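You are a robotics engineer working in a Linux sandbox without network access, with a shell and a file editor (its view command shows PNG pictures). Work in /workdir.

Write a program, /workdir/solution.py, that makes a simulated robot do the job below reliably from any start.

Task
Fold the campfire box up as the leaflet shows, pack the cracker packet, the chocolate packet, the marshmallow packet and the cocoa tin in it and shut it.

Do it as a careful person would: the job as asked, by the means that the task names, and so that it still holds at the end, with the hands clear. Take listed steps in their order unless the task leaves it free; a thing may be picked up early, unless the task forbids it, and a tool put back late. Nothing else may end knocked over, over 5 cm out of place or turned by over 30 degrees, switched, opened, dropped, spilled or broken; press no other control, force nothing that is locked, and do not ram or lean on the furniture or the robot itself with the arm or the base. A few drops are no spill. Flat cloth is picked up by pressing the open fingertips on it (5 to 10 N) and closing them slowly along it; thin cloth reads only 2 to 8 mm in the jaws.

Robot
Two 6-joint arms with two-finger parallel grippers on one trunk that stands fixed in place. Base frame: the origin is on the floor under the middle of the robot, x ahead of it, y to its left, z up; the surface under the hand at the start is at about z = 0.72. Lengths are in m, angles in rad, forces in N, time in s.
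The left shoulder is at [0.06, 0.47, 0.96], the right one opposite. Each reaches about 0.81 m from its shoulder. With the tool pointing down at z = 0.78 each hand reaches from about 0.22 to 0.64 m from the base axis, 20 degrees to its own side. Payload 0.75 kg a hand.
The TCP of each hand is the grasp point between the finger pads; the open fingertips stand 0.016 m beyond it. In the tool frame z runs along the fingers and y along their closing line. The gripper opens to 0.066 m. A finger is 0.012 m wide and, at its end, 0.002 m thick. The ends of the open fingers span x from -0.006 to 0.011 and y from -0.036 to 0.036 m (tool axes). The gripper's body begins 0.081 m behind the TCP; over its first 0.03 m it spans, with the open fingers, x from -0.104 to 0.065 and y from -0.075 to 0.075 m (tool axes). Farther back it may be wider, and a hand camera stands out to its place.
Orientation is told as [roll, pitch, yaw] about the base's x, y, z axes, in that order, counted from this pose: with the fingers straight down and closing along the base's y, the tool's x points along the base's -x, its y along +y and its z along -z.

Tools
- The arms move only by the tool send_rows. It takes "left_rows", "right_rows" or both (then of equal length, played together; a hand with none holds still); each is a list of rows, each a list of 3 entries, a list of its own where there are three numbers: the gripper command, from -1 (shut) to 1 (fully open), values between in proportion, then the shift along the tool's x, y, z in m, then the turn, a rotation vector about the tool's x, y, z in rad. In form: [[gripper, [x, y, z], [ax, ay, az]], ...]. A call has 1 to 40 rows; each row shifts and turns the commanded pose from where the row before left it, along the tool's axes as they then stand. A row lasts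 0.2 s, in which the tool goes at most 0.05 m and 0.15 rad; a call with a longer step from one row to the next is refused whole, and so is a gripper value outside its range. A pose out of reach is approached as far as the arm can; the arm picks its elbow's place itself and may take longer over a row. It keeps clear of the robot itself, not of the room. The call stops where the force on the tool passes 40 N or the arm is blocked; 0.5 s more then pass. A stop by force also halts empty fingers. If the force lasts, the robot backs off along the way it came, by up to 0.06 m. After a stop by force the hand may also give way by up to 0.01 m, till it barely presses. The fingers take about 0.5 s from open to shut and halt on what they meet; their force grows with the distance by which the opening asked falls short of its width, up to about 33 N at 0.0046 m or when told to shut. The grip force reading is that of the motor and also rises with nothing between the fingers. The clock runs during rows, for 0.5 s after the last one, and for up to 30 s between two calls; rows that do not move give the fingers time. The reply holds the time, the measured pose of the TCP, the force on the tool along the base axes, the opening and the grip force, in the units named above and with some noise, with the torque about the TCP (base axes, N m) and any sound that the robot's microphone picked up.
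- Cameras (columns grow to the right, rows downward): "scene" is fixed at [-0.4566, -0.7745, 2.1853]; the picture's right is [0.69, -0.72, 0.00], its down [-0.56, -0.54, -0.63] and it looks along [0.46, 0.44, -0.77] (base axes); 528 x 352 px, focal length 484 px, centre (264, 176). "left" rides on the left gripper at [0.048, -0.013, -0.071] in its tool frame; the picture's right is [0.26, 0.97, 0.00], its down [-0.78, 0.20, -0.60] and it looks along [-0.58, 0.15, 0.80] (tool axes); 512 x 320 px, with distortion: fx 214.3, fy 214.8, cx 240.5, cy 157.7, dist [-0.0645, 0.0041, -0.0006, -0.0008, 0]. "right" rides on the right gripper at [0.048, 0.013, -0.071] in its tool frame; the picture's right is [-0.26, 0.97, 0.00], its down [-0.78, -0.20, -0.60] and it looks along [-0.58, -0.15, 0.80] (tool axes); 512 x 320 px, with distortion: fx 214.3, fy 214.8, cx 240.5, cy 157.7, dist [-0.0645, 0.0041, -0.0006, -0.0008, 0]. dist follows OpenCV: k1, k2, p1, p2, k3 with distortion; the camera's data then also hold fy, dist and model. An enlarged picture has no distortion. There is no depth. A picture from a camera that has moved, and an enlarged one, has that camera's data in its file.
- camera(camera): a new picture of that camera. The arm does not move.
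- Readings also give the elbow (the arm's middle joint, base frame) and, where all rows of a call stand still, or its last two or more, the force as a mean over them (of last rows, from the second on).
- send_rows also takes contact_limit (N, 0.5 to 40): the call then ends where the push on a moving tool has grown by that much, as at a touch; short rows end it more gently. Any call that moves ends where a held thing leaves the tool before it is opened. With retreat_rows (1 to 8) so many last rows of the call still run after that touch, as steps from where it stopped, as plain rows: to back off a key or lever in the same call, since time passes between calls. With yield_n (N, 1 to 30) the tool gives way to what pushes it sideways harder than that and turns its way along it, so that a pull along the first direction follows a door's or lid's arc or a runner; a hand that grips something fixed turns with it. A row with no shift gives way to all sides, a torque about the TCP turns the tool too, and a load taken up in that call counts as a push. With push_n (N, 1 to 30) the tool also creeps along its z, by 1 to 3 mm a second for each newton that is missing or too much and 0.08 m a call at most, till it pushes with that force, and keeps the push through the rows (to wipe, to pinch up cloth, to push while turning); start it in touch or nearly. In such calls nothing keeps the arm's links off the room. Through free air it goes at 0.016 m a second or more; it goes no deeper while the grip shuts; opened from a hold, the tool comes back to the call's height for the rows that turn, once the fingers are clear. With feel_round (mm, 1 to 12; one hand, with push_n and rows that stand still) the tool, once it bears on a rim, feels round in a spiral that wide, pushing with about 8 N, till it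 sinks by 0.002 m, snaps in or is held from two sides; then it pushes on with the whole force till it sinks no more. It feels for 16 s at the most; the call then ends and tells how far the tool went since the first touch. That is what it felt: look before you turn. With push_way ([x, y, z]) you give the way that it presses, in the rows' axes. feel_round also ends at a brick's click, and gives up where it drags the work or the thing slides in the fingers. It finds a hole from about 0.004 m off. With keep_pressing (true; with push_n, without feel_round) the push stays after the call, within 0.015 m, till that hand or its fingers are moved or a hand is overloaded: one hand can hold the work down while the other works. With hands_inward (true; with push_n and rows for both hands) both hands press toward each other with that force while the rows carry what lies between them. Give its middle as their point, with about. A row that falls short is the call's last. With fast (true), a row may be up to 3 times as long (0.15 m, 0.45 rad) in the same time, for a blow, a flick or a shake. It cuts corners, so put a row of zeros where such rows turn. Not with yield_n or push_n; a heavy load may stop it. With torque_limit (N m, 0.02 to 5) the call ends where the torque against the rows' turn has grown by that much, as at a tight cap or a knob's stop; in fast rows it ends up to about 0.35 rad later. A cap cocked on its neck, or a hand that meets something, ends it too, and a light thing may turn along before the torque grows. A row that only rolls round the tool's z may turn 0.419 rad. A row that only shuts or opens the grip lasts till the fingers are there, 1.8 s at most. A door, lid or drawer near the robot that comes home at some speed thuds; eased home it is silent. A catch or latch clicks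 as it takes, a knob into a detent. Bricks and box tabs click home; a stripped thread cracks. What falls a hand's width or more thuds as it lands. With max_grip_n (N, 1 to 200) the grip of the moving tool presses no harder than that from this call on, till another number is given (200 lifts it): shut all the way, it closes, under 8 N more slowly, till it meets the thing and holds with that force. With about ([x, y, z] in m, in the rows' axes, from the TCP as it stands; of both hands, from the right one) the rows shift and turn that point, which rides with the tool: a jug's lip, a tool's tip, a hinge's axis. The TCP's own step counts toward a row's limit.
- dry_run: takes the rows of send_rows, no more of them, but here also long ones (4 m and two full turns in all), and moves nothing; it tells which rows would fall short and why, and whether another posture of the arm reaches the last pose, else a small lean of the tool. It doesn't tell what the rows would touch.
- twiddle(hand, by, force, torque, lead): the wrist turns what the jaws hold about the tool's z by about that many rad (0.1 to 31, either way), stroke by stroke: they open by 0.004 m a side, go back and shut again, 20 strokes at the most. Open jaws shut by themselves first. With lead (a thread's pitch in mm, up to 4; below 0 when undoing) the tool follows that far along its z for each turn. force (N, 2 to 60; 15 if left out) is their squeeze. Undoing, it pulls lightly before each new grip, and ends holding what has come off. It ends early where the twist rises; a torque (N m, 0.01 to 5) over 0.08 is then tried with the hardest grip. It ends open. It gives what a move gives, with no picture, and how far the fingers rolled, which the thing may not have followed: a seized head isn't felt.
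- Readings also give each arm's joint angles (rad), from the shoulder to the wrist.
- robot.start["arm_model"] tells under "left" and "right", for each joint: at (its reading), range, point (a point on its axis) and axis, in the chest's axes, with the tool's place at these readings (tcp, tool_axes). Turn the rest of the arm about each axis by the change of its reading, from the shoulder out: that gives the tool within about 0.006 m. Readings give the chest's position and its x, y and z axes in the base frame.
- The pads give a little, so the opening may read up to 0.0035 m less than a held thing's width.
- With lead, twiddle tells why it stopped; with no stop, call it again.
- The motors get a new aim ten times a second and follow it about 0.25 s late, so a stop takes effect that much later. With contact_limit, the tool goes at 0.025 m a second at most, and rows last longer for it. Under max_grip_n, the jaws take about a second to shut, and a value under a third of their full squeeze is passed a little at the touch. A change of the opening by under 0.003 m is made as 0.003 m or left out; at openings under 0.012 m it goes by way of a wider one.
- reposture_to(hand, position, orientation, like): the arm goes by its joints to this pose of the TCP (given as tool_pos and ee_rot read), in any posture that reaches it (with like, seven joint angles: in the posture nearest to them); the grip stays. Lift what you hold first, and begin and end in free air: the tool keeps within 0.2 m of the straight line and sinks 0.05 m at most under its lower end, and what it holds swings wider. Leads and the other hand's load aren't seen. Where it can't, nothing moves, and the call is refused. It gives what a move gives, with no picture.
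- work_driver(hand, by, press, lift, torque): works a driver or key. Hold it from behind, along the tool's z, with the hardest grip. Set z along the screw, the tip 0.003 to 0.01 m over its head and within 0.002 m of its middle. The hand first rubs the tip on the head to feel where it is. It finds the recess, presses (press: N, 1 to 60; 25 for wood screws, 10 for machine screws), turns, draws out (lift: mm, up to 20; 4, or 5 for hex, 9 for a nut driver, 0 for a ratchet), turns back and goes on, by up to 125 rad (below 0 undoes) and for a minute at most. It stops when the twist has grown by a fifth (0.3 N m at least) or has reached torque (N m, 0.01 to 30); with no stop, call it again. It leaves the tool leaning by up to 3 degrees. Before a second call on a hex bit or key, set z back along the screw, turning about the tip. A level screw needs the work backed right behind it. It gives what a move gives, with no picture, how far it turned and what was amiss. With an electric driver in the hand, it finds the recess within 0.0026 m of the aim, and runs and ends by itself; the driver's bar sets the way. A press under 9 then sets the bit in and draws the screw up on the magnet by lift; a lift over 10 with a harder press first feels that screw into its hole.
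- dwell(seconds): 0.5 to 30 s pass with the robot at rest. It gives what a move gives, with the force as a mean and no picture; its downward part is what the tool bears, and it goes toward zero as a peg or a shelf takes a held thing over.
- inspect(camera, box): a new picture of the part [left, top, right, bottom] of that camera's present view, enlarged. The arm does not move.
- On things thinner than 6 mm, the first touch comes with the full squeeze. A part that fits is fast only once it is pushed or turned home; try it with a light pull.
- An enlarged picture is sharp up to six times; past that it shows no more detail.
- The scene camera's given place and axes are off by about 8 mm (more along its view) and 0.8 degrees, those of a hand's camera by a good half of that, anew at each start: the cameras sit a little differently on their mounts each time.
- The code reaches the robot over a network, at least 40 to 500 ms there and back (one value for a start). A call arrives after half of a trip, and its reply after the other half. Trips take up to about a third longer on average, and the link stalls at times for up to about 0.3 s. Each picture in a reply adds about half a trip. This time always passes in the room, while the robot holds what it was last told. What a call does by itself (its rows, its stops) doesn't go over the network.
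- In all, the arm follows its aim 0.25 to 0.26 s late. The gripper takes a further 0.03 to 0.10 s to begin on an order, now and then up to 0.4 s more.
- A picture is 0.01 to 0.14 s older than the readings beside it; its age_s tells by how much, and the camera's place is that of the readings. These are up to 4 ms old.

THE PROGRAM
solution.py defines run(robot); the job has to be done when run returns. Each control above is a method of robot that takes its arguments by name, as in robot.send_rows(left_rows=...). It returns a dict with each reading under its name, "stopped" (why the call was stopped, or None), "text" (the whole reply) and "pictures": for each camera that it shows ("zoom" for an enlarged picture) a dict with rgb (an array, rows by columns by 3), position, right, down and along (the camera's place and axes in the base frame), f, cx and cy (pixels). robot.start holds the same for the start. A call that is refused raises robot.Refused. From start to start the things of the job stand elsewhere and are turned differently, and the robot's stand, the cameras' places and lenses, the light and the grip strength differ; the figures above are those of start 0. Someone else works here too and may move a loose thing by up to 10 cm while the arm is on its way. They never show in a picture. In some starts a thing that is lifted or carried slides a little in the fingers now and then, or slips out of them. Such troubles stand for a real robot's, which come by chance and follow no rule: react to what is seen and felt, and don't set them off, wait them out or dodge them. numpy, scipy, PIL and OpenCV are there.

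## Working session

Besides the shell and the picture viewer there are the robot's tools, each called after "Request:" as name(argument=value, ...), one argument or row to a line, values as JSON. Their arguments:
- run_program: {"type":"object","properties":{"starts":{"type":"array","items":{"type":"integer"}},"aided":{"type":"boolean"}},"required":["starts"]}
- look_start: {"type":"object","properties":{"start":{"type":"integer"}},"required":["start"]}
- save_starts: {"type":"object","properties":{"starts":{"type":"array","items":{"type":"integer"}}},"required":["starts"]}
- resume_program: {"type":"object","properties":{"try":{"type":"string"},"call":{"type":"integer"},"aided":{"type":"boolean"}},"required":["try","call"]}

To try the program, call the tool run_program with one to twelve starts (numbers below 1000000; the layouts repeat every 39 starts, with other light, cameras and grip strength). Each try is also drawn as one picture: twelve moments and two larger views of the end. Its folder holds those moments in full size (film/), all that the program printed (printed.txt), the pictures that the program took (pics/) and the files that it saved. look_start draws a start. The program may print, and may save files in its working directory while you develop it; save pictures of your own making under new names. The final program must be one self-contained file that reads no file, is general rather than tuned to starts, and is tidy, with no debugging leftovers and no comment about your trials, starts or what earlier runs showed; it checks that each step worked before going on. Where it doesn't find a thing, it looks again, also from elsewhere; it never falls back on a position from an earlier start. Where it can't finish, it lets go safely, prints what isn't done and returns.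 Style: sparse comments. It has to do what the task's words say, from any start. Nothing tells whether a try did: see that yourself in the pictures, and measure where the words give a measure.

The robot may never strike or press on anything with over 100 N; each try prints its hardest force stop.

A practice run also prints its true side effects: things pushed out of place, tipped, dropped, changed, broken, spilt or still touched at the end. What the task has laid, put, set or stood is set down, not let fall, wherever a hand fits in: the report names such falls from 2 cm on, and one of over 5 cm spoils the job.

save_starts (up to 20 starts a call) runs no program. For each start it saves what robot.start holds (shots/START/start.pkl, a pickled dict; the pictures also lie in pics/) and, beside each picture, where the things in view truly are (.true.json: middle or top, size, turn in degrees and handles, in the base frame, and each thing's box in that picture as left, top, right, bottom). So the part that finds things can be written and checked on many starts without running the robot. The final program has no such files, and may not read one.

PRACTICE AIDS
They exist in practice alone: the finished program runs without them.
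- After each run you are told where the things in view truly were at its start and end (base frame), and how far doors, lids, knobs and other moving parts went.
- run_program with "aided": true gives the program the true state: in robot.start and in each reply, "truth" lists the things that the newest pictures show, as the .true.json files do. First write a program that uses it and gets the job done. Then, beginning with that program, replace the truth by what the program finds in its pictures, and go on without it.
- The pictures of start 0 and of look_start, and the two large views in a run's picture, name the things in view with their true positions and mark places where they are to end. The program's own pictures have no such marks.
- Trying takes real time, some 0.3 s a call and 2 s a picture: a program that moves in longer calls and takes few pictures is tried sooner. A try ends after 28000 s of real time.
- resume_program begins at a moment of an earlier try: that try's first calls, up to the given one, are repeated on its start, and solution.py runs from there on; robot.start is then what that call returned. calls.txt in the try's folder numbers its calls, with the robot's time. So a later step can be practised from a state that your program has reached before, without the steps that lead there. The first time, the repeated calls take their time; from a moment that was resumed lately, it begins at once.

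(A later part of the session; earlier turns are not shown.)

```bash
cd /workdir && cat src/f_arm.py src/g_rig.py src/h_lever.py
```

```text
@lru_cache(None)
def hand_shape(opening_mm):
    """The hand as boxes [low, high] in tool axes from the fingertips, and as points."""
    boxes = [[-20, -76, -118, 20, 76, -88], [38, -14, -112, 66, 14, -82], [-116, -26, -158, -38, 26, -108],
             [-42, -40, -216, 42, 40, -118]]
    half = opening_mm / 2
    for near, far, x0, x1, thick in ((0, 8, -4, 10, 5), (8, 20, -11, 13, 10), (20, 45, -20, 20, 20), (45, 88, -28, 28, 26)):
        boxes += [[x0, half, -far, x1, half + thick, -near], [x0, -half - thick, -far, x1, -half, -near]]
    boxes = np.array(boxes, float).reshape(-1, 2, 3) / 1000 - (TIP_X, 0, 0)
    grids = [np.meshgrid(*[np.linspace(a, b, int((b - a) / 0.025) + 2) for a, b in zip(*box)]) for box in boxes]
    return boxes, np.vstack([np.stack(grid, -1).reshape(-1, 3) for grid in grids])


def hand_points(p, R, grip):
    return hand_shape(round(33 * (grip + 1) / 4) * 4)[1] @ R.T + p


def clearance(pose, points):
    p, R, grip = pose[:3]
    boxes, local = hand_shape(round(33 * (grip + 1) / 4) * 4)[0], ((points - p) @ R)[:, None]
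    return np.linalg.norm(np.maximum(boxes[:, 0] - local, local - boxes[:, 1]).clip(0), axis=2).min(initial=1)


def gap(one, other):
    return min(clearance(one, hand_points(*other[:3])), clearance(other, hand_points(*one[:3])))


def jaws(mm):
    return float(np.clip(mm / 33 - 1, -1, 1))


FREE = np.zeros(3)


class Arm:
    """Turns paths of (tip, axes, grip, push) into rows, leading the soft joints by their sag, friction and load."""

    def __init__(self, name, start, world):
        self.name, self.world = name, world
        self.side = 1 if name == 'left' else -1
        self.sign = np.array([-1, 1, 1, -1, 1, -1.0]) if name == 'left' else np.ones(6)
        self.kin = world.kin[name] = Kin(np.add(start['chest position'], [0.06, 0.47 * self.side, 0]))
        self.way, self.grip = np.zeros(6), 1.0
        self.read(start)
        self.sync(self.q + self.lead(self.q, FREE))

    def read(self, reply):
        value = lambda key: np.array(reply[f'{self.name}_{key}'], float)
        R = Rotation.from_euler('xyz', value('ee_rot')).as_matrix() @ DOWN_AXES
        self.q = self.kin.ik(value('tool_pos') + TIP * R[:, 2], R, value('joint angles')[[0, 1, 3, 4, 5, 6]] * self.sign)
        self.force, self.torque = value('ft_force'), value('torque')
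        self.opening, self.squeeze = 1000 * float(value('opening')), float(value('finger_force'))

    def lead(self, q, push):
        motion, weight = self.kin.levers(q)
        friction = np.abs(weight - motion @ push / 20) * [0, 27, 23, 0, 0, 0] + [2.5, 1, 2, 3, 3, 3]
        return (weight * [0, -38, -37, -30, -65, 0] + self.way * friction) / 1000 + motion @ push / STIFFNESS

    def sync(self, command):
        self.command, self.aim, self.push = command, self.q.copy(), FREE
        self.bias = command - self.q - self.lead(self.q, FREE)

    def pose(self, q=None):
        return self.kin.true(self.q if q is None else q, self.world[self.name])

    def solve(self, p, R, near=None):
        return self.kin.solve(p, R, self.world[self.name], near)

    def room(self, poses):
        """The least room, in rad, to the joint limits, the straight wrist and the robot's own platform."""
        least, q = 1, None
        for p, R, grip, *_ in poses:
            q, points = self.solve(p, R, q), hand_points(p, R, grip)
            platform = np.maximum(points[:, 0] - 0.183, points[:, 2] - 0.85).min()
            least = min(least, (q - LOW).min(), (HIGH - q).min(), HIGH[1] - 0.04 - q[1], q[4] - 0.25, 10 * platform)
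            if least <= 0:
                break
        return least

    def path(self, waypoints, step, turn):
        last, out = (*self.pose(self.aim), self.grip, self.push), []
        for point in waypoints:
            new = [old if value is None else value for old, value in zip(last, (*point, None, None, None))]
            shift, spin, more = new[0] - last[0], rotvec(last[1].T @ new[1]), new[3] - last[3]
            count = int(max(np.linalg.norm(v) / most for v, most in ((shift, step), (spin, turn), (more, 4)))) + 1
            out += [(last[0] + shift * t, last[1] @ rv(spin * t), new[2], last[3] + more * t)
                    for t in np.arange(1, count + 1) / count]
            last = new
        return out

    def rows(self, path):
        rows = []
        for p, R, grip, push in path:
            q = self.solve(p, R, self.aim)
            loading = self.kin.levers(q)[0] @ (push - self.push) / STIFFNESS
            self.way = np.clip(self.way + (q - self.aim + 0.3 * loading) / 0.002, -1, 1)
            self.aim, self.push, self.grip, self.bias = q, push, grip, 0.7 * self.bias
            goal = q + self.lead(q, push) + self.bias
            shift, spin = self.step(goal)
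            over = max(np.linalg.norm(shift) / 0.047, np.linalg.norm(spin) / 0.14)
            if over > 1:
                goal = self.command + (goal - self.command) / over
                shift, spin = self.step(goal)
            self.command = goal
            rows.append([float(grip), shift.tolist(), spin.tolist()])
        return rows

    def step(self, goal):
        (p0, R0), (p1, R1) = self.kin.fk(self.command), self.kin.fk(goal)
        return R0.T @ (p1 - p0 - TIP * (R1[:, 2] - R0[:, 2])), rotvec(R0.T @ R1)
class Stopped(Failed):
    pass


class Slipped(Stopped):
    pass


class Rig:
    def __init__(self, robot):
        self.robot, self.world, self.reply = robot, World(), robot.start
        self.arms = {hand: Arm(hand, robot.start, self.world) for hand in HANDS}
        self.gain = {camera: np.ones(3) for camera in (None, *HANDS)}
        self.scene = View(robot.start['pictures']['scene'], self.gain[None])
        self.unsure, self.out, self.clicks = set(self.arms.values()), set(), 0

    def take(self, reply):
        self.reply = reply
        self.clicks += reply['text'].partition('heard:')[2].split('\n')[0].count('click')
        for arm in self.arms.values():
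            arm.read(reply)

    def other(self, arm):
        return self.arms[HANDS[arm.name == 'left']]

    def vet(self, paths):
        for k in range(len(next(iter(paths.values()))) - 1, -1, -2):
            poses = [paths[hand][k][:3] if hand in paths else (*arm.pose(), arm.grip) for hand, arm in self.arms.items()]
            if gap(*poses) < 0.003:
                raise Failed('the hands would meet')
        for hand, path in paths.items():
            q = self.arms[hand].aim
            for p, R, _, _ in path:
                q = self.arms[hand].solve(p, R, q)
                if (q < LOW).any() or (q > HIGH).any():
                    raise Failed(f'the {hand} arm cannot reach that far')

    def go(self, moves, step=0.03, turn=0.09, **options):
        """Plays {arm: waypoints}; a waypoint is (tip, axes, grip, push), where None or nothing keeps the last."""
        paths = {arm.name: arm.path(points, step, turn) for arm, points in moves.items()}
        count = max(map(len, paths.values()))
        paths = {hand: path + path[-1:] * (count - len(path)) for hand, path in paths.items()}
        self.vet(paths)
        for first in range(0, count, 40):
            self.send(moves, {f'{hand}_rows': self.arms[hand].rows(path[first:first + 40]) for hand, path in paths.items()}, options)

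    def send(self, arms, rows, options):
        try:
            self.take(self.robot.send_rows(**rows, **options))
            trouble = self.reply['stopped'] or ('out of reach' in self.reply['text'] and 'out of reach')
        except self.robot.Refused as refusal:
            trouble = str(refusal)
        if trouble:
            for arm in arms:
                arm.sync(arm.q.copy())
            self.unsure |= set(arms)
            if 'held thing' not in trouble:
                raise Stopped(trouble)
            for arm in set(self.arms.values()) - set(arms):
                self.bear_down(arm)
            raise Slipped(trouble)

    def bear_down(self, arm):
        """A hand that holds the box down gives way at the other's stop, so its push is built up again."""
        for _ in range(4):
            if arm.push[2] < -8 and arm.force[2] < 1 - arm.push[2]:
                self.unsure.add(arm)
                self.go({arm: [(arm.pose(arm.aim)[0] - UP * 0.003,)]})

    def grip(self, arm, opening, most=200):
        arm.grip = jaws(opening)
        self.send([arm], {f'{arm.name}_rows': [[arm.grip, [0, 0, 0], [0, 0, 0]]]}, {'max_grip_n': most})

    def trace(self, moves, most=0.012, persist=True, limit=np.inf, **options):
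        """Goes through the poses one by one, leading each arm by as much as its load holds it back."""
        lead = dict.fromkeys(moves, FREE)
        for poses in zip(*moves.values()):
            with suppress(*[Slipped] * persist):
                self.go({arm: [(pose[0] + lead[arm], *pose[1:])] for arm, pose in zip(moves, poses)}, 0.008, **options)
            for arm, pose in zip(moves, poses):
                lead[arm] = np.clip(lead[arm] + 0.7 * (pose[0] - arm.pose()[0]), -most, most)
                if np.linalg.norm(arm.force) > limit:
                    raise Stopped('something is in the way')

    def reset(self, arm):
        """Makes the commanded pose known again; the hand has to be in free air."""
        p, R = arm.kin.fk(arm.q)
        q = arm.q
        with suppress(self.robot.Refused):
            self.take(self.robot.reposture_to(hand=arm.name, position=(p - TIP * R[:, 2]).tolist(),
                                              orientation=Rotation.from_matrix(R @ DOWN_AXES).as_euler('xyz').tolist(),
                                              like=np.insert(q * arm.sign, 2, 0).tolist()))
            arm.way = np.clip(arm.way + (arm.q - q) / 0.002, -1, 1)
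            arm.sync(q)
            self.unsure.discard(arm)

    def above(self, arm, p, R, grip, clear):
        p = p + UP * max(0, TABLE + clear - hand_points(p, R, grip)[:, 2].min())
        inward = unit((arm.kin.S - p) * [1, 1, 0])
        options = [p + inward * d for d in (0, 0.02, 0.04, 0.07, 0.1)]
        return max(options, key=lambda o: min(arm.room([(o, R, grip)]), 0.05))

    def travel(self, arm, p, R, grip=None, clear=0.11):
        """Up till the hand clears this height, over by the joints, and down."""
        grip = arm.grip if grip is None else grip
        self.out.add(arm)
        here, axes = arm.pose(arm.aim)
        points = [(self.above(arm, here, axes, arm.grip, clear), axes, None, FREE)]
        if arm in self.unsure:
            self.go({arm: points})
            self.reset(arm)
        for aside in (0, 0.08, 0.16, None):
            if aside is None:
                raise Failed('no way past the other hand')
            route, via = list(points), self.above(arm, p + (0, aside * arm.side, 0), R, grip, clear)
            a, b = arm.solve(*points[0][:2], arm.aim), arm.solve(via, R)
            for q in np.linspace(a, b, int(np.abs(b - a).max() / 0.07) + 2)[1:]:
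                tip, axes = arm.pose(q)
                route.append((tip + UP * max(0, TABLE + clear - hand_points(tip, axes, grip)[:, 2].min()), axes, grip))
            route += [(self.above(arm, p, R, grip, clear), R), (p, R)]
            other = self.other(arm)
            if min(gap(pose, (*other.pose(), other.grip)) for pose in arm.path(route, 0.04, 0.12)[2:]) > 0.008:
                break
        self.go({arm: route}, 0.04, 0.12)
        if np.linalg.norm(arm.pose()[0] - p) > 0.009:
            self.reset(arm)
            self.go({arm: [(p + UP * 0.01, R), (p, R)]}, 0.01)

    def parking(self, arm):
        """A pose off the work where the arm hides the least of the table from the scene camera."""
        spots = np.mgrid[0.27:0.58:0.05, -0.4:0.41:0.05, TABLE:TABLE + 0.1].reshape(3, -1).T
        rays, options = unit(spots - self.scene.eye), []
        for x, y, z in ((0.32, 0.47, 0.93), (0.3, 0.58, 0.93), (0.45, 0.55, 0.93), (0.52, 0.53, 0.93), (0.07, 0.2, 0.95)):
            p = np.array([x, y * arm.side, z])
            out = unit((p - arm.kin.S) * [1, 1, 0])
            R = frame(out * 0.3 - UP, -out)
            joints = np.vstack([arm.kin.chain(arm.solve(p, R))[2][1:4], p]) - self.scene.eye
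            links = np.vstack([np.linspace(a, b, 8) for a, b in zip(joints, joints[1:])])
            hidden = np.linalg.norm(np.cross(links[:, None], rays), axis=2).min(0) < 0.06
            options.append((hidden @ (0.5 - np.abs(spots[:, 1])) + 0.5 * (x < 0.2) + x, p, R))
        return min(options, key=lambda o: o[0])[1:]

    def park(self, arm, clear=0.11):
        self.travel(arm, *self.parking(arm), None, clear)
        self.out.discard(arm)

    def park_all(self):
        for arm in [arm for arm in self.arms.values() if arm in self.out]:
            self.park(arm)

    def alone(self, arm):
        if self.other(arm) in self.out:
            self.park(self.other(arm))

    def withdraw(self, arm, wider=0, by=0.05):
        p, R = arm.pose()
        self.go({arm: [(p, R, jaws(arm.opening + wider), FREE), (p + unit(UP - 2 * R[:, 2]) * by,)]}, 0.015)

    def look(self, arm):
        picture, mount = self.robot.camera(camera=arm.name)['pictures'][arm.name], self.world.mount
        view = View(picture, self.gain[arm.name], arm.name, arm.q)
        if arm.name not in mount:
            offset, turn, misfit = find_mount(view, *arm.kin.fk(arm.q), arm.opening / 1000)
            if misfit > 0.8:
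                return None
            mount[arm.name] = offset, turn
        fingers = hand_shape(round(arm.opening))[0][4:] + (TIP_X, 0, 0)
        view.mask([np.maximum(corners(box), (-1, -1, -0.07)) for box in fingers], mount[arm.name])
        return view

    def overview(self, centre, radius):
        camera = self.world.camera(self.scene)
        uv, r = self.scene.project(centre, camera), radius * self.scene.f / np.linalg.norm(centre - camera[0])
        size = np.array(self.scene.rgb.shape[1::-1])
        box = np.r_[np.clip(uv - r, 0, size - 20), np.clip(uv + r, 20, size)].astype(int).tolist()
        view = View(self.robot.inspect(camera='scene', box=box)['pictures']['zoom'], self.gain[None])
        cube = corners([[-0.04] * 3, [0.04] * 3])
        for arm in self.arms.values():
            (p, R), joints = arm.pose(), arm.kin.chain(arm.q)[2][1:4]
            view.mask([np.vstack([a + cube, b + cube]) for a, b in zip(joints, joints[1:])]
                      + [corners(box) @ R.T + p for box in hand_shape(round(arm.opening))[0]], self.world.camera(view))
        return view
def tilted(toward, degrees, x):
    """Tool axes with the fingers pointing down and by so much toward a level direction."""
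    c, s = cs(degrees)
    return frame(toward * s - UP * c, x)


def roomiest(options, hindrance=lambda choice: 0, worst=np.inf):
    """Of (cost, arm, poses, choice) options, the choice that leaves its arm room at the least cost and hindrance."""
    best = -worst, None
    for cost, arm, poses, choice in sorted(options, key=lambda option: option[0]):
        if 0.12 - cost <= best[0]:
            break
        room = min(arm.room(poses), 0.12)
        if room > 0 and room - cost > best[0]:
            best = max(best, (room - cost - hindrance(choice), choice), key=lambda m: m[0])
    if best[1] is None:
        raise Failed('no pose within reach')
    return best[1]


class Stance:
    """A hand's poses in a plane across a crease: u (mm) toward the flat panel's free edge, z up from the table.

    The heel is the finger on the crease's inner side, the toe the outer one; roll (degrees) lifts the toe."""

    def __init__(self, rig, arm, crease, along, lean, flip):
        self.rig, self.arm, self.lean, self.flip = rig, arm, lean, flip
        _, _, at, self.way = PANELS[crease]
        self.at = at * [1000, 1000, 0] + np.abs(self.way[[1, 0, 2]]) * along
        self.load = 0

    def frame(self):
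        out = self.rig.world.way(*self.way)
        return self.rig.world.point(*self.at), out, np.cross(out, UP)

    def pose(self, u, z, roll, opening, finger=-1, grip=None, push=(0, 0)):
        origin, out, axis = self.frame()
        turn = rv(axis * rad(roll))
        z += 1 + 5 * abs(cs(self.lean)[1]) * cs(roll)[0]
        tip = origin + (out * u + UP * z - finger * turn @ out * opening / 2) / 1000
        return (tip, turn @ tilted(axis, self.lean, axis * self.flip), jaws(opening if grip is None else grip),
                out * push[0] + UP * (push[1] - self.load))

    def finger(self, which=-1):
        """Where the heel (-1) or the toe (1) is now, as u, z and roll."""
        origin, out, _ = self.frame()
        p, R = self.arm.pose()
        across = R[:, 1] * np.sign(R[:, 1] @ out)
        tip = (p - origin) * 1000 + which * across * self.arm.opening / 2
        roll = np.degrees(np.arctan2(across[2], across @ out))
        return tip @ out, tip[2] - 1 - 5 * abs(R[2, 0]), roll

    def go(self, *points, press=None, step=0.006, **options):
        self.rig.go({self.arm: points}, step, 0.06, **options)
        if press:
            self.load = float(np.clip(self.load + 0.4 * (press - self.arm.force[2]), 0.6 * press, 1.35 * press))


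class Lever(Stance):
    """Folds a panel with one hand: the heel pins the parent panel while the toe takes the free edge up and over."""

    def plan(self, width, rest, top, ease=0, spare=0):
        self.width, self.rest, self.top, self.reached = width, rest, top, 0
        self.heel = np.clip(width * cs(rest)[0] + 1.5 * cs(rest)[1] - 62.5 + spare + 2 * (width < 45), -width - 4, -8)
        self.press = 23 - ease if rest < 5 else 21 - ease / 2 if rest > 60 else 18
        self.most = min(top, 34) if rest < 5 else min(top, 38, np.degrees(np.arcsin(min(1, 0.64 * width / -self.heel))))

    def outline(self):
        return [self.pose(self.heel, z, roll, opening) for z, roll, opening in
                ((55, 0, 66), (3, -3, 66), (3, self.most / 2, 58), (3, self.most, 20), (3, self.most, 66))]

    def seat(self):
        """On a flat panel the toe lands on the table first, and the hand rolls till the heel takes the load over."""
        flat = self.rest < 5
        self.roll = -3.8 if flat else 0
        self.aim = self.heel
        for z in [self.width * cs(self.rest)[1] + 10] * (5 <= self.rest < 50) + [9]:
            self.go(self.pose(self.aim, z, self.roll, 66))
            self.aim += self.heel - self.finger()[0]
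        self.go(self.pose(self.aim, 3, self.roll, 66))
        self.load = self.press - 7 * flat
        for _ in range(7):
            self.go(self.pose(self.aim, 3, self.roll, 66), press=self.press)
            twist = (self.arm.torque - np.cross(TIP * self.arm.pose()[1][:, 2], self.arm.force)) @ self.frame()[2]
            if flat and twist > -0.1:
                self.roll += 0.7
            elif abs(self.arm.force[2] - self.press) < 5:
                break

    def move(self, roll, opening, inward=0):
        before, was = self.roll, self.arm.opening
        self.roll = roll
        self.go(*[self.pose(self.aim, 3, before + (roll - before) * t, was + (opening - was) * t, grip=33 * (self.arm.grip + 1),
                            push=(-inward, 0)) for t in (0.5, 1)], press=self.press)

    def prise(self, squeeze):
        """The edge sticks on the toe's pad and is carried up by the roll, till it is steep enough to slide."""
        flat = self.rest < 5
        for _ in range(4):
            opening = self.arm.opening
            self.move(self.roll, opening - 4 * (self.arm.squeeze < 6))
            self.rig.grip(self.arm, opening - 7.5, squeeze)
            if self.arm.opening > opening - 4.5 and self.arm.squeeze > squeeze - 2:
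                break
        for roll in np.unique(np.minimum((10, 19, 27, 38), self.most)):
            opening = self.arm.opening
            self.move(roll, opening - 1, 5 * flat)
            slant = np.degrees(np.arcsin(cs(self.rest)[1] - self.heel * cs(roll)[1] / self.width))
            self.reached = roll + slant
            if slant > 33:
                return True
            self.rig.grip(self.arm, max(12, self.arm.opening - 7), squeeze if roll < 19 else min(squeeze, 11))
            if flat and self.arm.opening < opening - 7.5:
                break

    def push(self):
        """The edge slides along the pad, and the closing toe lays the panel over."""
        start = max(self.rest, self.reached)
        for angle in np.linspace(start, self.top, max(0, int((self.top - start) / 11 + 2)))[1:]:
            h, roll = -self.finger()[0], np.clip(angle - 58, min(self.roll, 20), self.most)
            c, s = cs(angle - roll)
            edge, tip = self.width * c + 1.5 * s + h * cs(roll)[0], (h * cs(angle)[1] + 1.5 * cs(angle)[0] + 1.5) / s
            opening = np.clip(edge if c > 0.05 else min(edge, tip), max(12, self.arm.opening - 11), 66)
            self.move(roll, opening)
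            self.rig.grip(self.arm, opening, 14)
            self.reached = angle
            if opening < 12.5 or self.arm.opening > opening + 1 and angle > 120:
                break

    def flatten(self, torque):
        """The toe alone bears down on the panel."""
        for self.roll in (30, 22, 16, 14):
            u, z, _ = self.finger(1)
            self.go(self.pose(u - 2, z - 3, self.roll, self.arm.opening, 1, 33 * (self.arm.grip + 1), (-2, 0)),
                    press=np.clip(1000 * torque / -u, 19, 25))

    def work(self, torque, squeeze):
        """Card springs back, so the panel is laid far over and held till its crease takes a set; gives the likely rest."""
        self.seat()
        if self.rest >= 33 or self.prise(squeeze if self.rest < 5 else 9):
            self.push()
            if self.finger(1)[0] < -0.3 * self.width:
                if torque:
                    self.flatten(torque)
                self.rig.take(self.rig.robot.dwell(seconds=20))
                self.reached = 163
        self.let_go()
        return max(self.rest, 0.6 * (self.reached - 12))

    def let_go(self):
        """A tip that is lifted at a slant can take the card with it, so the hand rolls back first."""
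        heel, opening, self.load = self.finger()[0], self.arm.opening, 9
        self.go(*[self.pose(heel, 3, self.roll, d) for d in np.linspace(opening, 66, int((66 - opening) / 5) + 2)],
                *[self.pose(heel, 3, roll, 66) for roll in np.linspace(self.roll, min(self.roll, 14), 4)[1:]], step=0.01)
        heel, self.load, self.roll = self.finger()[0], 0, min(self.roll, 14)
        self.go(self.pose(heel, 3, self.roll, 66), self.pose(heel + 4, 25, self.roll, 66), step=0.01)
```

```bash
cd /workdir && cat src/i_scout.py src/m_job.py src/z_run.py
```

```text
class Scout(Rig):
    def survey(self):
        world = self.world
        self.out = set(self.arms.values())
        self.locate('box')
        self.balance(self.overview(world.point(0, 75), 0.33))
        self.lidward = 1 if world.way(0, 1)[1] > 0 else -1
        self.lid_arm, self.front_arm = [self.arms[hand] for hand in HANDS[::self.lidward]]
        for arm in self.arms.values():
            self.calibrate(arm)
            self.travel(*self.lookouts(np.array([0.4, 0.45 * arm.side]))[0], clear=0.15)
            view = self.look(arm)
            for name in ITEMS:
                if view and not world[name].any():
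                    world.find(view, name)
            self.park(arm)
        world.see(self.overview(world.point(0, 75), 0.33))
        self.locate('leaflet', *[name for name in ITEMS if not world[name].any()])

    def calibrate(self, arm):
        """Views of the blank from several attitudes tell the errors of the arm and its camera."""
        good = 0
        for yaw, lean, height in ((0, 15, 0.15), (70, 0, 0.11), (-60, 25, 0.11), (0, 0, 0.08), (35, 30, 0.09)):
            options = []
            for y in range(0, 200, 40):
                spot = self.world.point(0, 140 + y if arm is self.lid_arm else -y) + UP * height
                spot[0] = np.clip(spot[0], 0.33, 0.43)
                out = unit((spot - arm.kin.S) * [1, 1, 0])
                for more in (0, 12, -12):
                    pose = spot, tilted(out, lean + more, rz(rad(yaw)) @ -out), 1
                    options.append((y / 4000 + abs(more) / 500, arm, [pose], pose))
            self.travel(arm, *roomiest(options), clear=0.07)
            view = self.look(arm)
            if view and self.world.see(view):
                good += 1
                self.balance(view, 1 / good)
        if good < 3:
            raise Failed(f'the {arm.name} camera does not make out the blank')

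    def balance(self, view, weight=1.0):
        """Takes the camera's colour cast from how the flat card shows."""
        points = np.array([self.world.point(x, y) for x in range(-70, 71, 10) for y in range(-170, 290, 10)])
        rgb = sample(view.rgb, view.project(points, self.world.camera(view)))
        red, blue, _ = hues(rgb[looks_like('box', rgb)])
        if len(red) > 50:
            self.gain[view.hand] *= np.exp(weight * np.array([0.22 - np.median(red), 0, -0.32 - np.median(blue)]))
        print('NOTE gain', view.hand, len(red), self.gain[view.hand].round(2))  # dev

    def lookouts(self, place):
        """Arms and poses for a view from above, those that show this place best first."""
        options = [(arm, np.array([x, y * arm.side, 1.0]), R, 1) for arm in self.arms.values()
                   for x, y, R in ((0.24, 0.4, DOWN_AXES), (0.38, 0.44, DOWN_AXES), (0.54, 0.38, DOWN_AXES),
                                   (0.25, 0.18, ry(0.15) @ DOWN_AXES), (0.44, 0.2, DOWN_AXES))]
        return sorted(options, key=lambda o: np.linalg.norm(o[1][:2] + (0.12, 0) - place[:2]))

    def locate(self, *things):
        """Looks with the scene camera, and for what that doesn't show with the hands' cameras."""
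        world = self.world
        self.park_all()
        view = self.overview(np.array([0.4, 0, TABLE]), 0.45 if things == ('box',) else 0.6)
        missing = [thing for thing in things if not world.find(view, thing)]
        if things == ('box',) and not missing:
            world.see(self.overview(world.point(0, 75), 0.33))
        last = missing[-1] in world.at and world[missing[-1]].any() if missing else False
        for arm, *pose in self.lookouts(world[missing[-1]] if last else np.array([0.5, 0.0])):
            if not missing:
                return
            self.alone(arm)
            self.travel(arm, *pose, clear=0.27)
            view = self.look(arm)
            missing = [thing for thing in missing if view is None or not world.find(view, thing)]
        if set(missing) - {'leaflet'}:
            raise Failed('cannot find the ' + ', '.join(missing))

    def sighted(self, arm, crease=None, angles=(None,), drift=0.003):
        """Looks for the box with the hand's camera, then the scene's; False if it is not where the hand was sent for."""
        world, expected, creases = self.world, self.world['box'], [crease] * (crease is not None)
        for look in (lambda: self.look(arm), lambda: self.overview(world.point(0, 75), 0.36))[arm is None:]:
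            view = look()
            for spread, least in ((drift, 0.88), (0.02, 0.85), (0.04, 0.8)):
                if world.choose(view, 'box', [partial(world.suppose, creases, [a], 6, spread) for a in angles], least):
                    return (np.abs(world['box'] - expected) < (0.015, 0.015, 0.08)).all()
        self.locate('box')
        return False

    def confirm(self, arm, drift=0.003):
        if not self.sighted(arm, drift=drift):
            raise Failed('the box has moved')

    def overlook(self, end):
        """A view along the box from above its front (-1) or its back (1)."""
        arm, way = (self.lid_arm, self.front_arm)[end < 0], self.world.way(0, -end)
        poses = [(lean, (self.world.point(0, end * (125 - 2 * lean), 170), tilted(way, lean, -way), -1)) for lean in (0, -10, 10, 20)]
        self.alone(arm)
        self.travel(arm, *roomiest([(abs(lean) / 500, arm, [pose], pose) for lean, pose in poses]), clear=0.12)
        return self.look(arm)

    def vacant(self, view, panel, most, **angles):
        """Whether at most this share of card shows where the panel would be if the creases stood at these angles."""
        world, camera = self.world, self.world.camera(view)
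        folds = [rad(angles.get(kind_of(crease), world.angle(crease))) for crease in CREASES]
        solid, p, R = dict(zip(PANELS, pose_panels(world['box'], folds)))[panel]
        uv = view.project(np.vstack([solid.points * k + solid.points.mean(0) * (1 - k) for k in (0.9, 0.7, 0.4)]) @ R.T + p, camera)
        near = [covered(world.solids('box'), camera[0], view.rays(uv + d, camera)) for d in product((-3, 3), repeat=2)]
        rgb = sample(view.rgb, uv)[~np.any(near, 0)]
        print('NOTE vacant', panel, (rgb.max(1) > 32).sum(), looks_like('table', rgb).sum(), looks_like('box', rgb).sum())  # dev
        return looks_like('box', rgb).sum() <= most * (rgb.max(1) > 32).sum()

    def obstacles(self, *but, **angles):
        """Points on all that stands up from the table."""
        world = self.world
        folds = [rad(angles.get(crease, world.angle(crease))) for crease in CREASES]
        solids = [*zip(PANELS, pose_panels(world['box'], folds)), *[(name, *world.solids(name)) for name in ITEMS]]
        points = np.vstack([edge_points([solid for name, solid in solids if name not in but]), world.leaflet])
        return points[points[:, 2] > TABLE + 0.012]
class Job(Packer):
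    def make_room(self):
        world = self.world
        start, sides, middle = world['box'], self.station(-0.115), self.station(-0.01)
        start[2] = sides[2] + wrap(start[2] - sides[2])
        blank = lambda places: cKDTree(np.vstack([edge_points(pose_panels(place, ()))[::3, :2] for place in places]))
        keep_off = [(blank([*np.linspace(start, sides, 12), (DRAG_X, *start[1:])]), 0.02),
                    (blank(np.linspace(sides, middle, 6)), 0.05)]
        for _ in range(3):
            for name in ITEMS:
                self.clear_away(name, keep_off)

    def raise_sides(self):
        sides, station = sorted(SIDES, key=lambda side: self.world.way(side[1], 0)[0]), self.station(-0.115)

        def awkwardness(side):
            try:
                return abs(self.lever(side).lean) + 10 * sides.index(side)
            except Failed:
                return np.inf

        self.shift(station, 2)
        self.fold(min(sides, key=awkwardness), 50, station)
        for side in sides:
            self.fold(side, 83, station)

    def tuck_ears(self):
        for end, kind in ((-1, 'front ear'), (1, 'back ear')):
            ears = [(kind, -1), (kind, 1)]
            for _ in range(4):
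                for ear in ears:
                    if self.world.angle(ear) < 45:
                        self.shift(self.station(-0.01), 2)
                        self.tuck(ear)
                view = self.overlook(end)
                self.world.follow(view, 0.003, least=0.7)
                for ear in ears:
                    if not self.vacant(view, ear, 0.4, **{kind: -4}):
                        self.world.expect(ear, 0, 15)
                if all(self.world.angle(ear) > 45 for ear in ears):
                    break
            else:
                raise Failed(f'a {kind} stands out')

    def lock_front(self):
        world, creases = self.world, ('front', 'top', 'inner')
        for _ in range(4):
            self.shift(self.station(-0.01), 2)
            try:
                self.roll_in()
            except Stopped:
                self.let_go()
            view = self.overlook(-1)
            world.suppose(creases, (90, 82, 98), 2)
            if self.vacant(view, 'front', 0.65, front=50):
                self.latch()
                if self.clicks:
                    return world.suppose(creases, (90, 90, 89), 0)
                view = self.overlook(-1)
            if not self.vacant(view, 'front', 0.65, front=50):
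                self.clicks = 0
                if not world.follow(view, 0.005, creases, [(3, 5, 8), (37, 3, 11), (52, 25, 25), (52, 50, 35), (52, 35, 60)], 7):
                    world.suppose(creases, (52, 40, 50), 12)
        raise Failed('the tabs do not click home')

    def crease_lid(self):
        self.fold('flap', 48, self.station(-0.01))
        for side in (-1, 1):
            self.fold(('wing', side), 88, self.station(-0.01))

    def fill(self):
        world, station = self.world, self.station(-0.01)
        self.shift(station)
        for name in SLOTS:
            self.pack(name, station)
        self.park_all()
        view = self.overview(world.point(0, 75), 0.3)
        if world.follow(view, 0.003):
            self.take_stock(view)
        if not all(self.packed(name, 2) for name in SLOTS):
            raise Failed('the things do not lie clear of the lid')

    def is_shut(self):
        world, flap = self.world, min(self.world.angle('flap'), 60)
        self.park_all()
        view = self.overview(world.point(0, 60), 0.3)
        states = [(89, 92, 87)] + [(*state, flap) for state in ((0, 0), (14, 0), (35, 8), (52, 25), (52, 42), (72, 52), (85, 70))]
        if not any(world.follow(view, drift, ('back', 'lid', 'flap'), states, 6, 0.88) for drift in (0.004, 0.025)):
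            raise Failed('cannot make out the lid')
        return world.angle('back') + world.angle('lid') > 174

    def shut(self):
        world = self.world
        if self.is_shut():
            return
        self.shift(self.station(-0.01), 2)
        self.park_all()
        others = [name for name in PANELS if name not in ('lid', 'flap')]
        holder = self.steady(np.vstack([self.obstacles(*others, back=90, lid=angle) for angle in range(30, 66, 5)]))
        if world.angle('back') < 8:
            self.raise_lid()
        self.tuck_flap(self.lay_lid(holder))
        if not self.is_shut():
            raise Failed('the lid does not stay shut')

    def let_go(self):
        """Takes both hands off the work."""
        for arm in list(self.out):
            with suppress(Failed):
                self.grip(arm, arm.opening + 10)
            with suppress(Failed):
                self.withdraw(arm)
        for arm in list(self.out) * 2:
            with suppress(Failed):
                if arm in self.out:
                    self.park(arm)

    def attempt(self, step):
        """Tries a step up to four times; gives what went wrong the last time, if anything."""
        for _ in range(4):
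            try:
                return step(self)
            except Exception as error:
                trouble = error
                if not isinstance(error, Failed): import traceback; print(traceback.format_exc())  # dev
                print('NOTE trouble', step.__name__, repr(error))  # dev
            self.let_go()
            with suppress(Failed):
                self.sighted(None, drift=0.008)
        return trouble


STEPS = {'finding the things': Job.survey, 'making room': Job.make_room, 'raising the sides': Job.raise_sides,
         'turning the ears in': Job.tuck_ears, 'locking the front wall': Job.lock_front,
         'creasing the wings and the flap': Job.crease_lid, 'packing': Job.fill, 'shutting the lid': Job.shut}
def run(robot):
    job = Job(robot)
    for done, step in enumerate(STEPS.values()):
        trouble = job.attempt(step)
        if trouble:
            print(f'Stopped: {trouble}. Not done: {", ".join(list(STEPS)[done:])}.')
            return
    print('The box is folded, packed and shut.')
```

```bash
cd /workdir && cat src/j_job.py
```

```text
class Folder(Scout):
    def station(self, y):
        return np.array([0.395, y * self.lidward, 0 if self.lidward > 0 else np.pi])

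    def stance(self, kind, crease, alongs, poses, arms=None, hindrance=lambda stance: 0):
        options = []
        for arm in arms or self.arms.values():
            for along in alongs:
                for lean in (0, 8, -8, 16, -16, 24, -24, 32, -32):
                    for flip in (1, -1):
                        stance = kind(self, arm, crease, along, lean, flip)
                        wrist = abs(arm.solve(*stance.pose(0, 0, 0, 0)[:2])[5])
                        cost = 0.002 * abs(lean) + 0.004 * wrist + 0.0002 * abs(along - alongs[0]) + 0.02 * (arm not in self.out)
                        options.append((cost, arm, poses(stance), stance))
        return roomiest(options, hindrance)

    def lever(self, crease):
        width, alongs, top, _ = FOLDS[kind_of(crease)]
        card = self.obstacles(crease, *children(crease))

        def poses(lever):
            lever.plan(width, self.world.angle(crease), top)
            return lever.outline()

        return self.stance(Lever, crease, alongs, poses, None, lambda lever: crowding(lever.outline(), card))

    def fold(self, crease, enough, station):
        width, _, top, torque = FOLDS[kind_of(crease)]
        world, angles, drift, ease, spare, before = self.world, [self.world.angle(crease)], 0.003, 0, 0, -np.inf
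        self.shift(station, 2)
        for squeeze in (14, 17, 15, 12) * 5:
            lever = self.lever(crease)
            arm = lever.arm
            self.alone(arm)
            self.travel(arm, *lever.pose(lever.heel, 30 if max(angles) < 5 else 62, 0, 66)[:3], clear=0.07)
            if not self.sighted(arm, crease, angles, drift):
                continue
            angle = world.angle(crease)
            angles, drift = [angle], 0.004
            if angle > enough:
                return
            if self.shift(station, 2):
                continue
            spare, before = (spare + 2) % 6 if angle < min(before + 2, 45) else spare, angle
            try:
                lever.plan(width, angle, top, ease, spare)
                lever.go(lever.pose(lever.heel, 30 if angle < 5 else 55, 0, 66), step=0.02)
                likely, drift = lever.work(torque, squeeze), 0.008
            except Stopped:
                self.withdraw(arm, 66)
                likely, drift, ease = max(angle, 0.6 * (lever.reached - 5)), 0.02, (ease + 2) % 6
            angles = [likely, *np.arange(max(0, angle - 4), likely + 15, 12)]
            world.expect(crease, likely)
            if kind_of(crease) == 'side' and likely > 70:
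                for ear in children(crease):
                    world.expect(ear, *((-26, 13) if likely > 85 else (0, 4)))
        raise Failed(f'cannot fold {crease}')

    def shift(self, goal, slack=1):
        """Slides the box to the goal by one of its standing sides; True if it had to."""
        world = self.world
        for attempt in range(7):
            start = world['box']
            way = np.r_[goal[:2] - start[:2], wrap(goal[2] - start[2])]
            if (np.abs(way) < np.multiply((0.008, 0.015, 0.04), 1 + 0.2 * attempt if attempt else slack)).all():
                return attempt > 0
            options, standing = [], [side for side in SIDES if world.angle(side) > 45]
            arms, z = [self.front_arm] * (world.angle('back') > 20), 33 if min(map(world.angle, standing), default=0) > 60 else 26
            if not standing and abs(DRAG_X - start[0]) > 0.05:
                self.drag(np.array([DRAG_X - start[0], 0, 0]))
                continue
            for side in standing:
                for part in (1, 0.6, 0.3):
                    with suppress(Failed):
                        poses = lambda s: pinch(s, z)[:2] + [carried(pinch(s, z)[-1], start, way * part * t) for t in (0.5, 1)]
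                        card = self.obstacles(side, *children(side))
                        options.append((self.stance(Stance, side, FOLDS['side'][1], poses, arms, lambda s: crowding(pinch(s, z)[1:2], card)), part))
                        break
            if not options:
                return attempt > 0
            s, part = max(options, key=lambda option: option[1] - abs(option[0].lean) / 200)
            self.alone(s.arm)
            self.travel(s.arm, *pinch(s, z)[0][:3], clear=0.07)
            if not self.sighted(s.arm, drift=0.005):
                continue
            start, way, held = world['box'], way * part + start - world['box'], pinch(s, z)[-1]
            with suppress(Stopped):
                s.go(*pinch(s, z), step=0.012, max_grip_n=20)
                s.go(*[carried(raised(held, 0.002), start, way * t) for t in np.linspace(0, 1, 6)], carried(held, start, way), step=0.012)
            p, R = s.arm.pose()
            world.guess('box', start + np.r_[(p - carried(held, start, way)[0])[:2], 0] + way, 0.003)
            self.unpinch(s, z)
            self.sighted(s.arm, drift=0.008)
        return True

    def drag(self, way):
        """Slides the flat blank under the fingertips."""
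        world = self.world
        arm = self.arms[HANDS[int(world.point(0, 40)[1] < 0)]]
        self.alone(arm)
        self.hold(arm, [(0, 40)], [], way)
        self.lift_off(arm)
        world.guess('box', world['box'] + 0.8 * way, 0.004)
        self.park(arm)
        self.sighted(None, drift=0.012)

    def unpinch(self, s, *how):
        with suppress(Slipped):
            s.go(pinch(s, *how)[-1])
        s.go(*pinch(s, *how)[::-1], step=0.012, max_grip_n=200)

    def attitude(self, arm, paths, hindrance):
        """The best of the paths that paths(R) lists for tool axes R."""
        out, options = unit((paths(DOWN_AXES)[0][0][0] - arm.kin.S) * [1, 1, 0]), []
        for lean, swing in [(0, 0)] + [(lean, swing) for lean in (12, 23, 33, 40) for swing in (0, 35, -35, 70, -70)]:
            for spin in range(-135, 136, 45):
                for k, path in enumerate(paths(tilted(rz(rad(swing)) @ out, lean, rz(rad(spin)) @ -out))):
                    options.append((0.001 * lean + 0.0001 * abs(spin) + 0.01 * k, arm, path[::max(1, len(path) // 3)], path))
        return roomiest(options, hindrance)

    def hold(self, arm, spots, work, way=FREE):
        """Pins the box to the table with shut fingertips, out of the way of the other hand's poses, and moves it so far."""
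        card = self.obstacles()
        (p, R, _), _ = self.attitude(arm, lambda R: [[(self.world.point(*spot, 4) + d, R, -1) for d in (0, way)] for spot in spots],
                                     lambda path: crowding(path, card) + meeting(path[0], work))
        self.travel(arm, p + UP * 0.01, R, -1, 0.085)
        self.go({arm: [(p, R, -1, -UP * 16), (p + way,)]}, 0.005)

    def lift_off(self, arm):
        self.go({arm: [(*arm.pose(), None, FREE), (arm.pose()[0] + UP * 0.02,)]}, 0.01)

    def clamp(self, arm, side, alongs, avoid):
        """Pinches a side upright and presses it on the table."""
        card = self.obstacles(side)
        s = self.stance(Stance, side, alongs, lambda s: pinch(s, 20, 8)[:2] + pinch(s, 20)[-1:], [arm],
                        lambda s: 2 * max(0, 0.09 - clearance(pinch(s, 20)[-1], avoid)) + crowding(pinch(s, 20, 8)[1::4], card))
        self.travel(arm, *pinch(s, 20, 8)[0][:3], 0.075)
        if self.sighted(arm, side, [self.world.angle(side)], 0.005):
            s.go(*pinch(s, 20, 8), s.pose(0, 20, 0, 0, 0, push=(0, -12)), step=0.01, max_grip_n=200)
            return s

    def tuck(self, ear):
        side, end = ear[1], -1 if ear[0] == 'front ear' else 1
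        arm, other = (self.lid_arm, self.front_arm)[::end]
        at = lambda a, z=48: self.world.point(side * (91.5 - 36 * cs(a)[1] + 11 * cs(a)[0]),
                                              end * (83.3 + 36 * cs(a)[0] + 11 * cs(a)[1]), z)
        self.alone(other)
        s = self.clamp(other, ('side', side), [-end * y for y in (55, 40, 25)], np.linspace(at(165), at(165, 220), 8))
        if s is None:
            return
        held, card = (*other.pose(), -1), self.obstacles(ear, ('side', side))
        sweep = [at(a) for a in (*np.linspace(self.world.angle(ear) - 30, 170, 15), 170, 140)] + [at(130, 85)]
        path = self.attitude(arm, lambda R: [[(p + 0.016 * R[:, 2], R, -1) for p in sweep]],
                             lambda path: meeting(held, path[7::3]) + crowding(path[::3], card))
        self.travel(arm, *path[0], 0.075)
        self.go({arm: path[1:-2]}, 0.008)
        self.go({arm: path[-2:]}, 0.01)
        self.world.expect(ear, 90, 8)
        self.park(arm)
        self.unpinch(s, 20, 8)

    def roll_in(self):
        """The toe lifts the front; then the heel rolls the inner wall over the ears while the toe backs the front wall."""
        world, arm = self.world, self.front_arm
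        flat, curled = world.angle('front') < 25, world.angle('top') + world.angle('inner') > 50
        if flat:
            self.fold('top', 7, self.station(-0.01))

        def lift(s):
            spots = [(u, 3.5) for u in (118, 106, 97)] + [profile((84, a)) for a in (9, 20, 34, 48, 62, 76, 88)]
            return [s.pose(u, z, -44, 66, 1) for u, z in (spots if flat else [(75, 25)] + [profile((38, a)) for a in (40, 60, 75, 84)])]

        def roll(s):
            """Of two creases in a row the softer takes all the fold, unless the push is close to the first."""
            path = [s.pose(*profile((78, a)), -43, 20) for a in (32, 48, 62, 76)]
            for top, inner, tilt, r, toe in ((0, 0, -40, 19, 18), (18, 6, -35, 15, 18), (40, 8, -30, 13, 18), (58, 9, -25, 12, 18),
                                             (72, 10, -20, 12, 16), (80, 12, -15, 14, 14), (80, 22, -12, 24, 11), (82, 28, -8, 30, 7),
                                             (84, 36, -5, 30, 3)):
                u, z = profile((49.9, 91), (6.8, top), (r, inner))
                push = np.multiply(cs(181 + top + inner), 7 * (r < 18))
                path.append(s.pose(u, z, tilt, max(20, (toe - u) / cs(tilt)[0]), push=push))
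            return path

        low = lambda s: [s.pose(3, z, 0, 37, 1) for z in (75, 50, 13)]
        s = self.stance(Stance, 'front', [0], lambda s: (lift(s) + roll(s))[::3] + low(s), [arm])
        self.park(arm)
        self.hold(self.lid_arm, [(0, 30), (0, 45)], roll(s)[6::2] + lift(s)[-1:] + low(s))
        standing = world.angle('front') > 80
        self.travel(arm, *(low if standing else lift)(s)[0][:3], 0.06)
        self.confirm(arm)
        self.trace({arm: [s.pose(9, z, 0, 43, 1) for z in (60, 45)] if standing else lift(s)}, max_grip_n=200)
        if not curled:
            s.go(*[s.pose(*profile((84, a)), -44, 66, 1) for a in (70, 50, 35)], s.pose(150, 60, -44, 66, 1),
                 s.pose(110, 50, -43, 26), step=0.015)
        if not standing:
            self.trace({arm: roll(s)[10 * curled:]})
        self.seat_tabs(s)
        self.lift_off(self.lid_arm)
        self.park(self.lid_arm)

    def seat_tabs(self, s):
        """Pinches the double wall shut, lifting the tabs if they drag on the base, and draws them down into their slots."""
        arm, lag, steps = s.arm, 0, [(31, 32), (25, 28), (19, 24), (14, 24), (13, 0)]

        def draw(pull):
            u, z, _ = s.finger(1)
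            with suppress(Slipped):
                s.go(s.pose(u, z + np.sign(pull + 1), 0, arm.opening, 1, 0, (0, pull)))

        for left in (2, 1, 0):
            for z, opening in steps:
                with suppress(Slipped):
                    s.go(s.pose(3, z - lag, 0, arm.opening, 1, 33 * (arm.grip + 1)))
                lag = np.clip(lag + 0.7 * (s.finger(1)[1] - z), 0, 12)
                with suppress(Slipped):
                    self.grip(arm, opening)
            for pull in (0, 4, 8, 12):
                if arm.opening > 10.5:
                    draw(pull)
                    with suppress(Slipped):
                        self.grip(arm, 0)
            if arm.opening <= 10.5 or not left:
                break
            draw(0)
            with suppress(Slipped):
                self.grip(arm, 26)
            lag, steps = 0, steps[-3:]
        for pull in (0, -6, -12, -18, -22, 0):
            draw(pull)
        u, z, _ = s.finger(0)
        s.go(s.pose(u, z + 3, 0, 34, 0), s.pose(u, 85, 0, 34, 0))

    def latch(self):
        """Presses the front wall's top down, so that its tabs click into the slots."""
        world, arm = self.world, self.front_arm
        top = lambda z: world.point(0, -81.5, z)
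        R = self.attitude(arm, lambda R: [[(top(70), R, -1)]],
                          lambda path: abs(path[0][1][:, 0] @ world.way(1, 0)) + path[0][1][2, 2] + 1)[0][1]
        self.travel(arm, top(68), R, -1, 0.07)
        self.confirm(arm)
        self.trace({arm: [(top(z), R, -1) for z in (64, 60)]})
        for press in (0, 8, 16, 23):
            self.go({arm: [(top(54), R, -1, -UP * press)]}, 0.005)
        self.lift_off(arm)

    def steady(self, avoid):
        """Bears on the front wall's top from outside, clear of the lid's swing."""
        pose = lambda s, z, push=(0, 0): s.pose(-3.5, z, -38, 0, 0, push=push)
        s = self.stance(Stance, 'front', [0, 25, -25], lambda s: [pose(s, 70), pose(s, 52)], [self.front_arm],
                        lambda s: crowding([pose(s, 52)], avoid))
        self.travel(s.arm, *pose(s, 68)[:3], 0.075)
        self.confirm(s.arm)
        self.trace({s.arm: [pose(s, 63), pose(s, 58)]})
        s.go(pose(s, 52), pose(s, 52, (-2, -12)))
        return s

    def raise_lid(self):
        """Lifts the lid by its flap, so that the back wall takes a set and stays off the table."""
        flap = self.world.angle('flap')

        def grasp(s, back, r, opening):
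            return s.pose(*profile((212.9, back), (r, flap), proud=0), min(back + flap - 90, 21), opening, 0)

        poses = lambda s: [grasp(s, 0, 62, 34), grasp(s, 0, 27, 34), grasp(s, 25, 27, 0), grasp(s, 72, 27, 0)]
        s = self.stance(Stance, 'back', [0, 30, -30], poses, [self.lid_arm])
        self.travel(s.arm, *poses(s)[0][:3], 0.06)
        self.confirm(s.arm)
        s.go(*poses(s)[:2], step=0.01)
        self.grip(s.arm, 0, 12)
        with suppress(Slipped):
            s.go(*[grasp(s, back, 27, 0) for back in (10, 20, 30, 40, 50, 61, 72, 60, 48, 38)], step=0.015)
        s.go(grasp(s, 33, 30, 50), grasp(s, 33, 70, 50), step=0.015, max_grip_n=200)

    def lay_lid(self, holder):
        """The shut tips crease the back wall upright; then the heel lays the lid over, till the toe backs the wall."""

        def sweep(s):
            path = [s.pose(*(profile((213, back), proud=0) - np.multiply(cs(69), 35)).clip(10), -44, 0) for back in (8, 16, 25, 35, 45, 57, 69)]
            path += [s.pose(u, z, -50, opening) for u, z, opening in ((48, 150, 35), (38, 120, 66), (31, 95, 66), (58, 55, 0), (58, 18, 0))]
            path += [s.pose(*profile((45, back)), -50, 0, push=np.multiply(cs(back + 90), 3)) for back in (20, 34, 48, 62, 76, 88)]
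            path += [s.pose(10, 75, -44, 30), s.pose(5, 104, -44, 66)]
            return path + [s.pose(*profile((50, 90.5), (min(56, 43 / cs(lid)[1]), lid)), -44, 66) for lid in (6, 15, 25, 35, 43, 50, 56, 60)]

        s = self.stance(Stance, 'back', [0], lambda s: sweep(s)[::2] + [s.pose(-45, 62, -44, 66)], [self.lid_arm])
        self.travel(s.arm, *s.pose(265, 40, -44, 0)[:3], 0.19)
        self.trace({s.arm: sweep(s)}, limit=17)
        self.trace({holder.arm: [holder.pose(u, z, -38, 0, 0) for u, z in ((-3.5, 54), (-3.5, 59), (4, 63), (30, 70))]})
        holder.go(holder.pose(70, 85, -38, 40, 0), step=0.015)
        self.trace({s.arm: [s.pose(-45, z, -44, 66) for z in (75, 73, 73)]})
        return s

    def tuck_flap(self, s):
        """One fingertip bends the flap in and draws it down behind the front wall, while the other hand backs the box."""
        world, arm = self.world, self.front_arm
        heel = lambda lid, push=0: s.pose(-45.5, 53 + 45.5 * np.tan(rad(90 - lid)), -44, 66, push=(-push, 0))

        def tip(t, lid, flap, push=0, off=0):
            return t.pose(*profile((50, 90), (162.9, lid), (28, flap), proud=2.5 + off), 25, 0, 0,
                          push=np.multiply(cs(180 + lid + flap), push))

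        for crease, angle in (('back', 89), ('lid', 66)):
            world.expect(crease, angle, 3)
        self.confirm(arm, 0.005)
        self.trace({s.arm: [heel(66)] * 2})
        rest = world.angle('flap')
        t = self.stance(Stance, 'back', [0, 20, -20], lambda t: [tip(t, 66, rest, 0, 25), tip(t, 80, 98), tip(t, 75, 0)], [arm])
        t.go(t.pose(-245, 135, 25, 0, 0), tip(t, 66, rest, 0, 22), step=0.02)
        steps = [(66 + 3.5 * f, rest + (106 - rest) * f, 4.5 * f) for f in (0, 0.3, 0.6, 0.85, 1, 1)]
        steps += [(lid, 177 - lid, 4.5) for lid in (72, 75, 77.5, 80)] + [(80, 97, 0)]
        self.trace({arm: [tip(t, *step) for step in steps], s.arm: [heel(lid - 1, push) for lid, _, push in steps]})
        t.go(tip(t, 79, 97, 0, 12), t.pose(-178, 105, 25, 0, 0), t.pose(-148, 100, 25, 0, 0), step=0.012)
        self.trace({arm: [t.pose(-148, z, 25, 0, 0) for z in (75, 61, 56, 54.5)]})
        self.withdraw(s.arm, 0, 0.04)
        self.take(self.robot.dwell(seconds=10))
        self.lift_off(arm)


def pinch(s, z, out=14):
    """Poses that come down astride a standing wall, even one that leans out, and shut on it upright."""
    return [s.pose(out * t, height, 0, (30 + 2 * out) * t, 0) for t, height in ((1, 75), (1, z), (0.7, z), (0.4, z), (0.1, z), (0, z))]


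def raised(pose, by):
    return (pose[0] + UP * by, *pose[1:])


def profile(*legs, proud=1.5):
    """Where a run of (length, fold) panels ends on the card's outer face, as u and z from its first crease."""
    end, angle = np.array([0, 1.5]), 0
    for length, fold in legs:
        angle += fold
        end = end + np.multiply(cs(angle), length)
    return end + np.multiply(cs(angle - 90), proud)


def crowding(poses, points):
    least = min(clearance(pose, points) for pose in poses)
    return 30 * max(0, 0.009 - least) + (least < 0.001)


def meeting(pose, others):
    least = min((gap(pose, other) for other in others), default=1)
    return 5 * max(0, 0.03 - least) + 60 * max(0, 0.008 - least)


def carried(pose, place, way):
    """The pose, moved along with a thing at this place that goes this way (x, y, yaw)."""
    centre, turn = np.r_[place[:2], 0], rz(way[2])
    return (centre + turn @ (pose[0] - centre) + np.r_[way[:2], 0], turn @ pose[1], *pose[2:])


def kind_of(crease):
    return crease[0] if isinstance(crease, tuple) else crease


def children(crease):
    return [name for name, panel in PANELS.items() if panel[1] == crease]


DRAG_X = 0.405
SIDES = ('side', -1), ('side', 1)
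FOLDS = {'top': (54.4, (0,), 26, 0), 'side': (50.2, (0, 30, -30, 55, -55), 139, 0.47),
         'wing': (42, (235, 260, 210), 150, 0), 'flap': (42, (0, 30, -30), 108, 0)}
```

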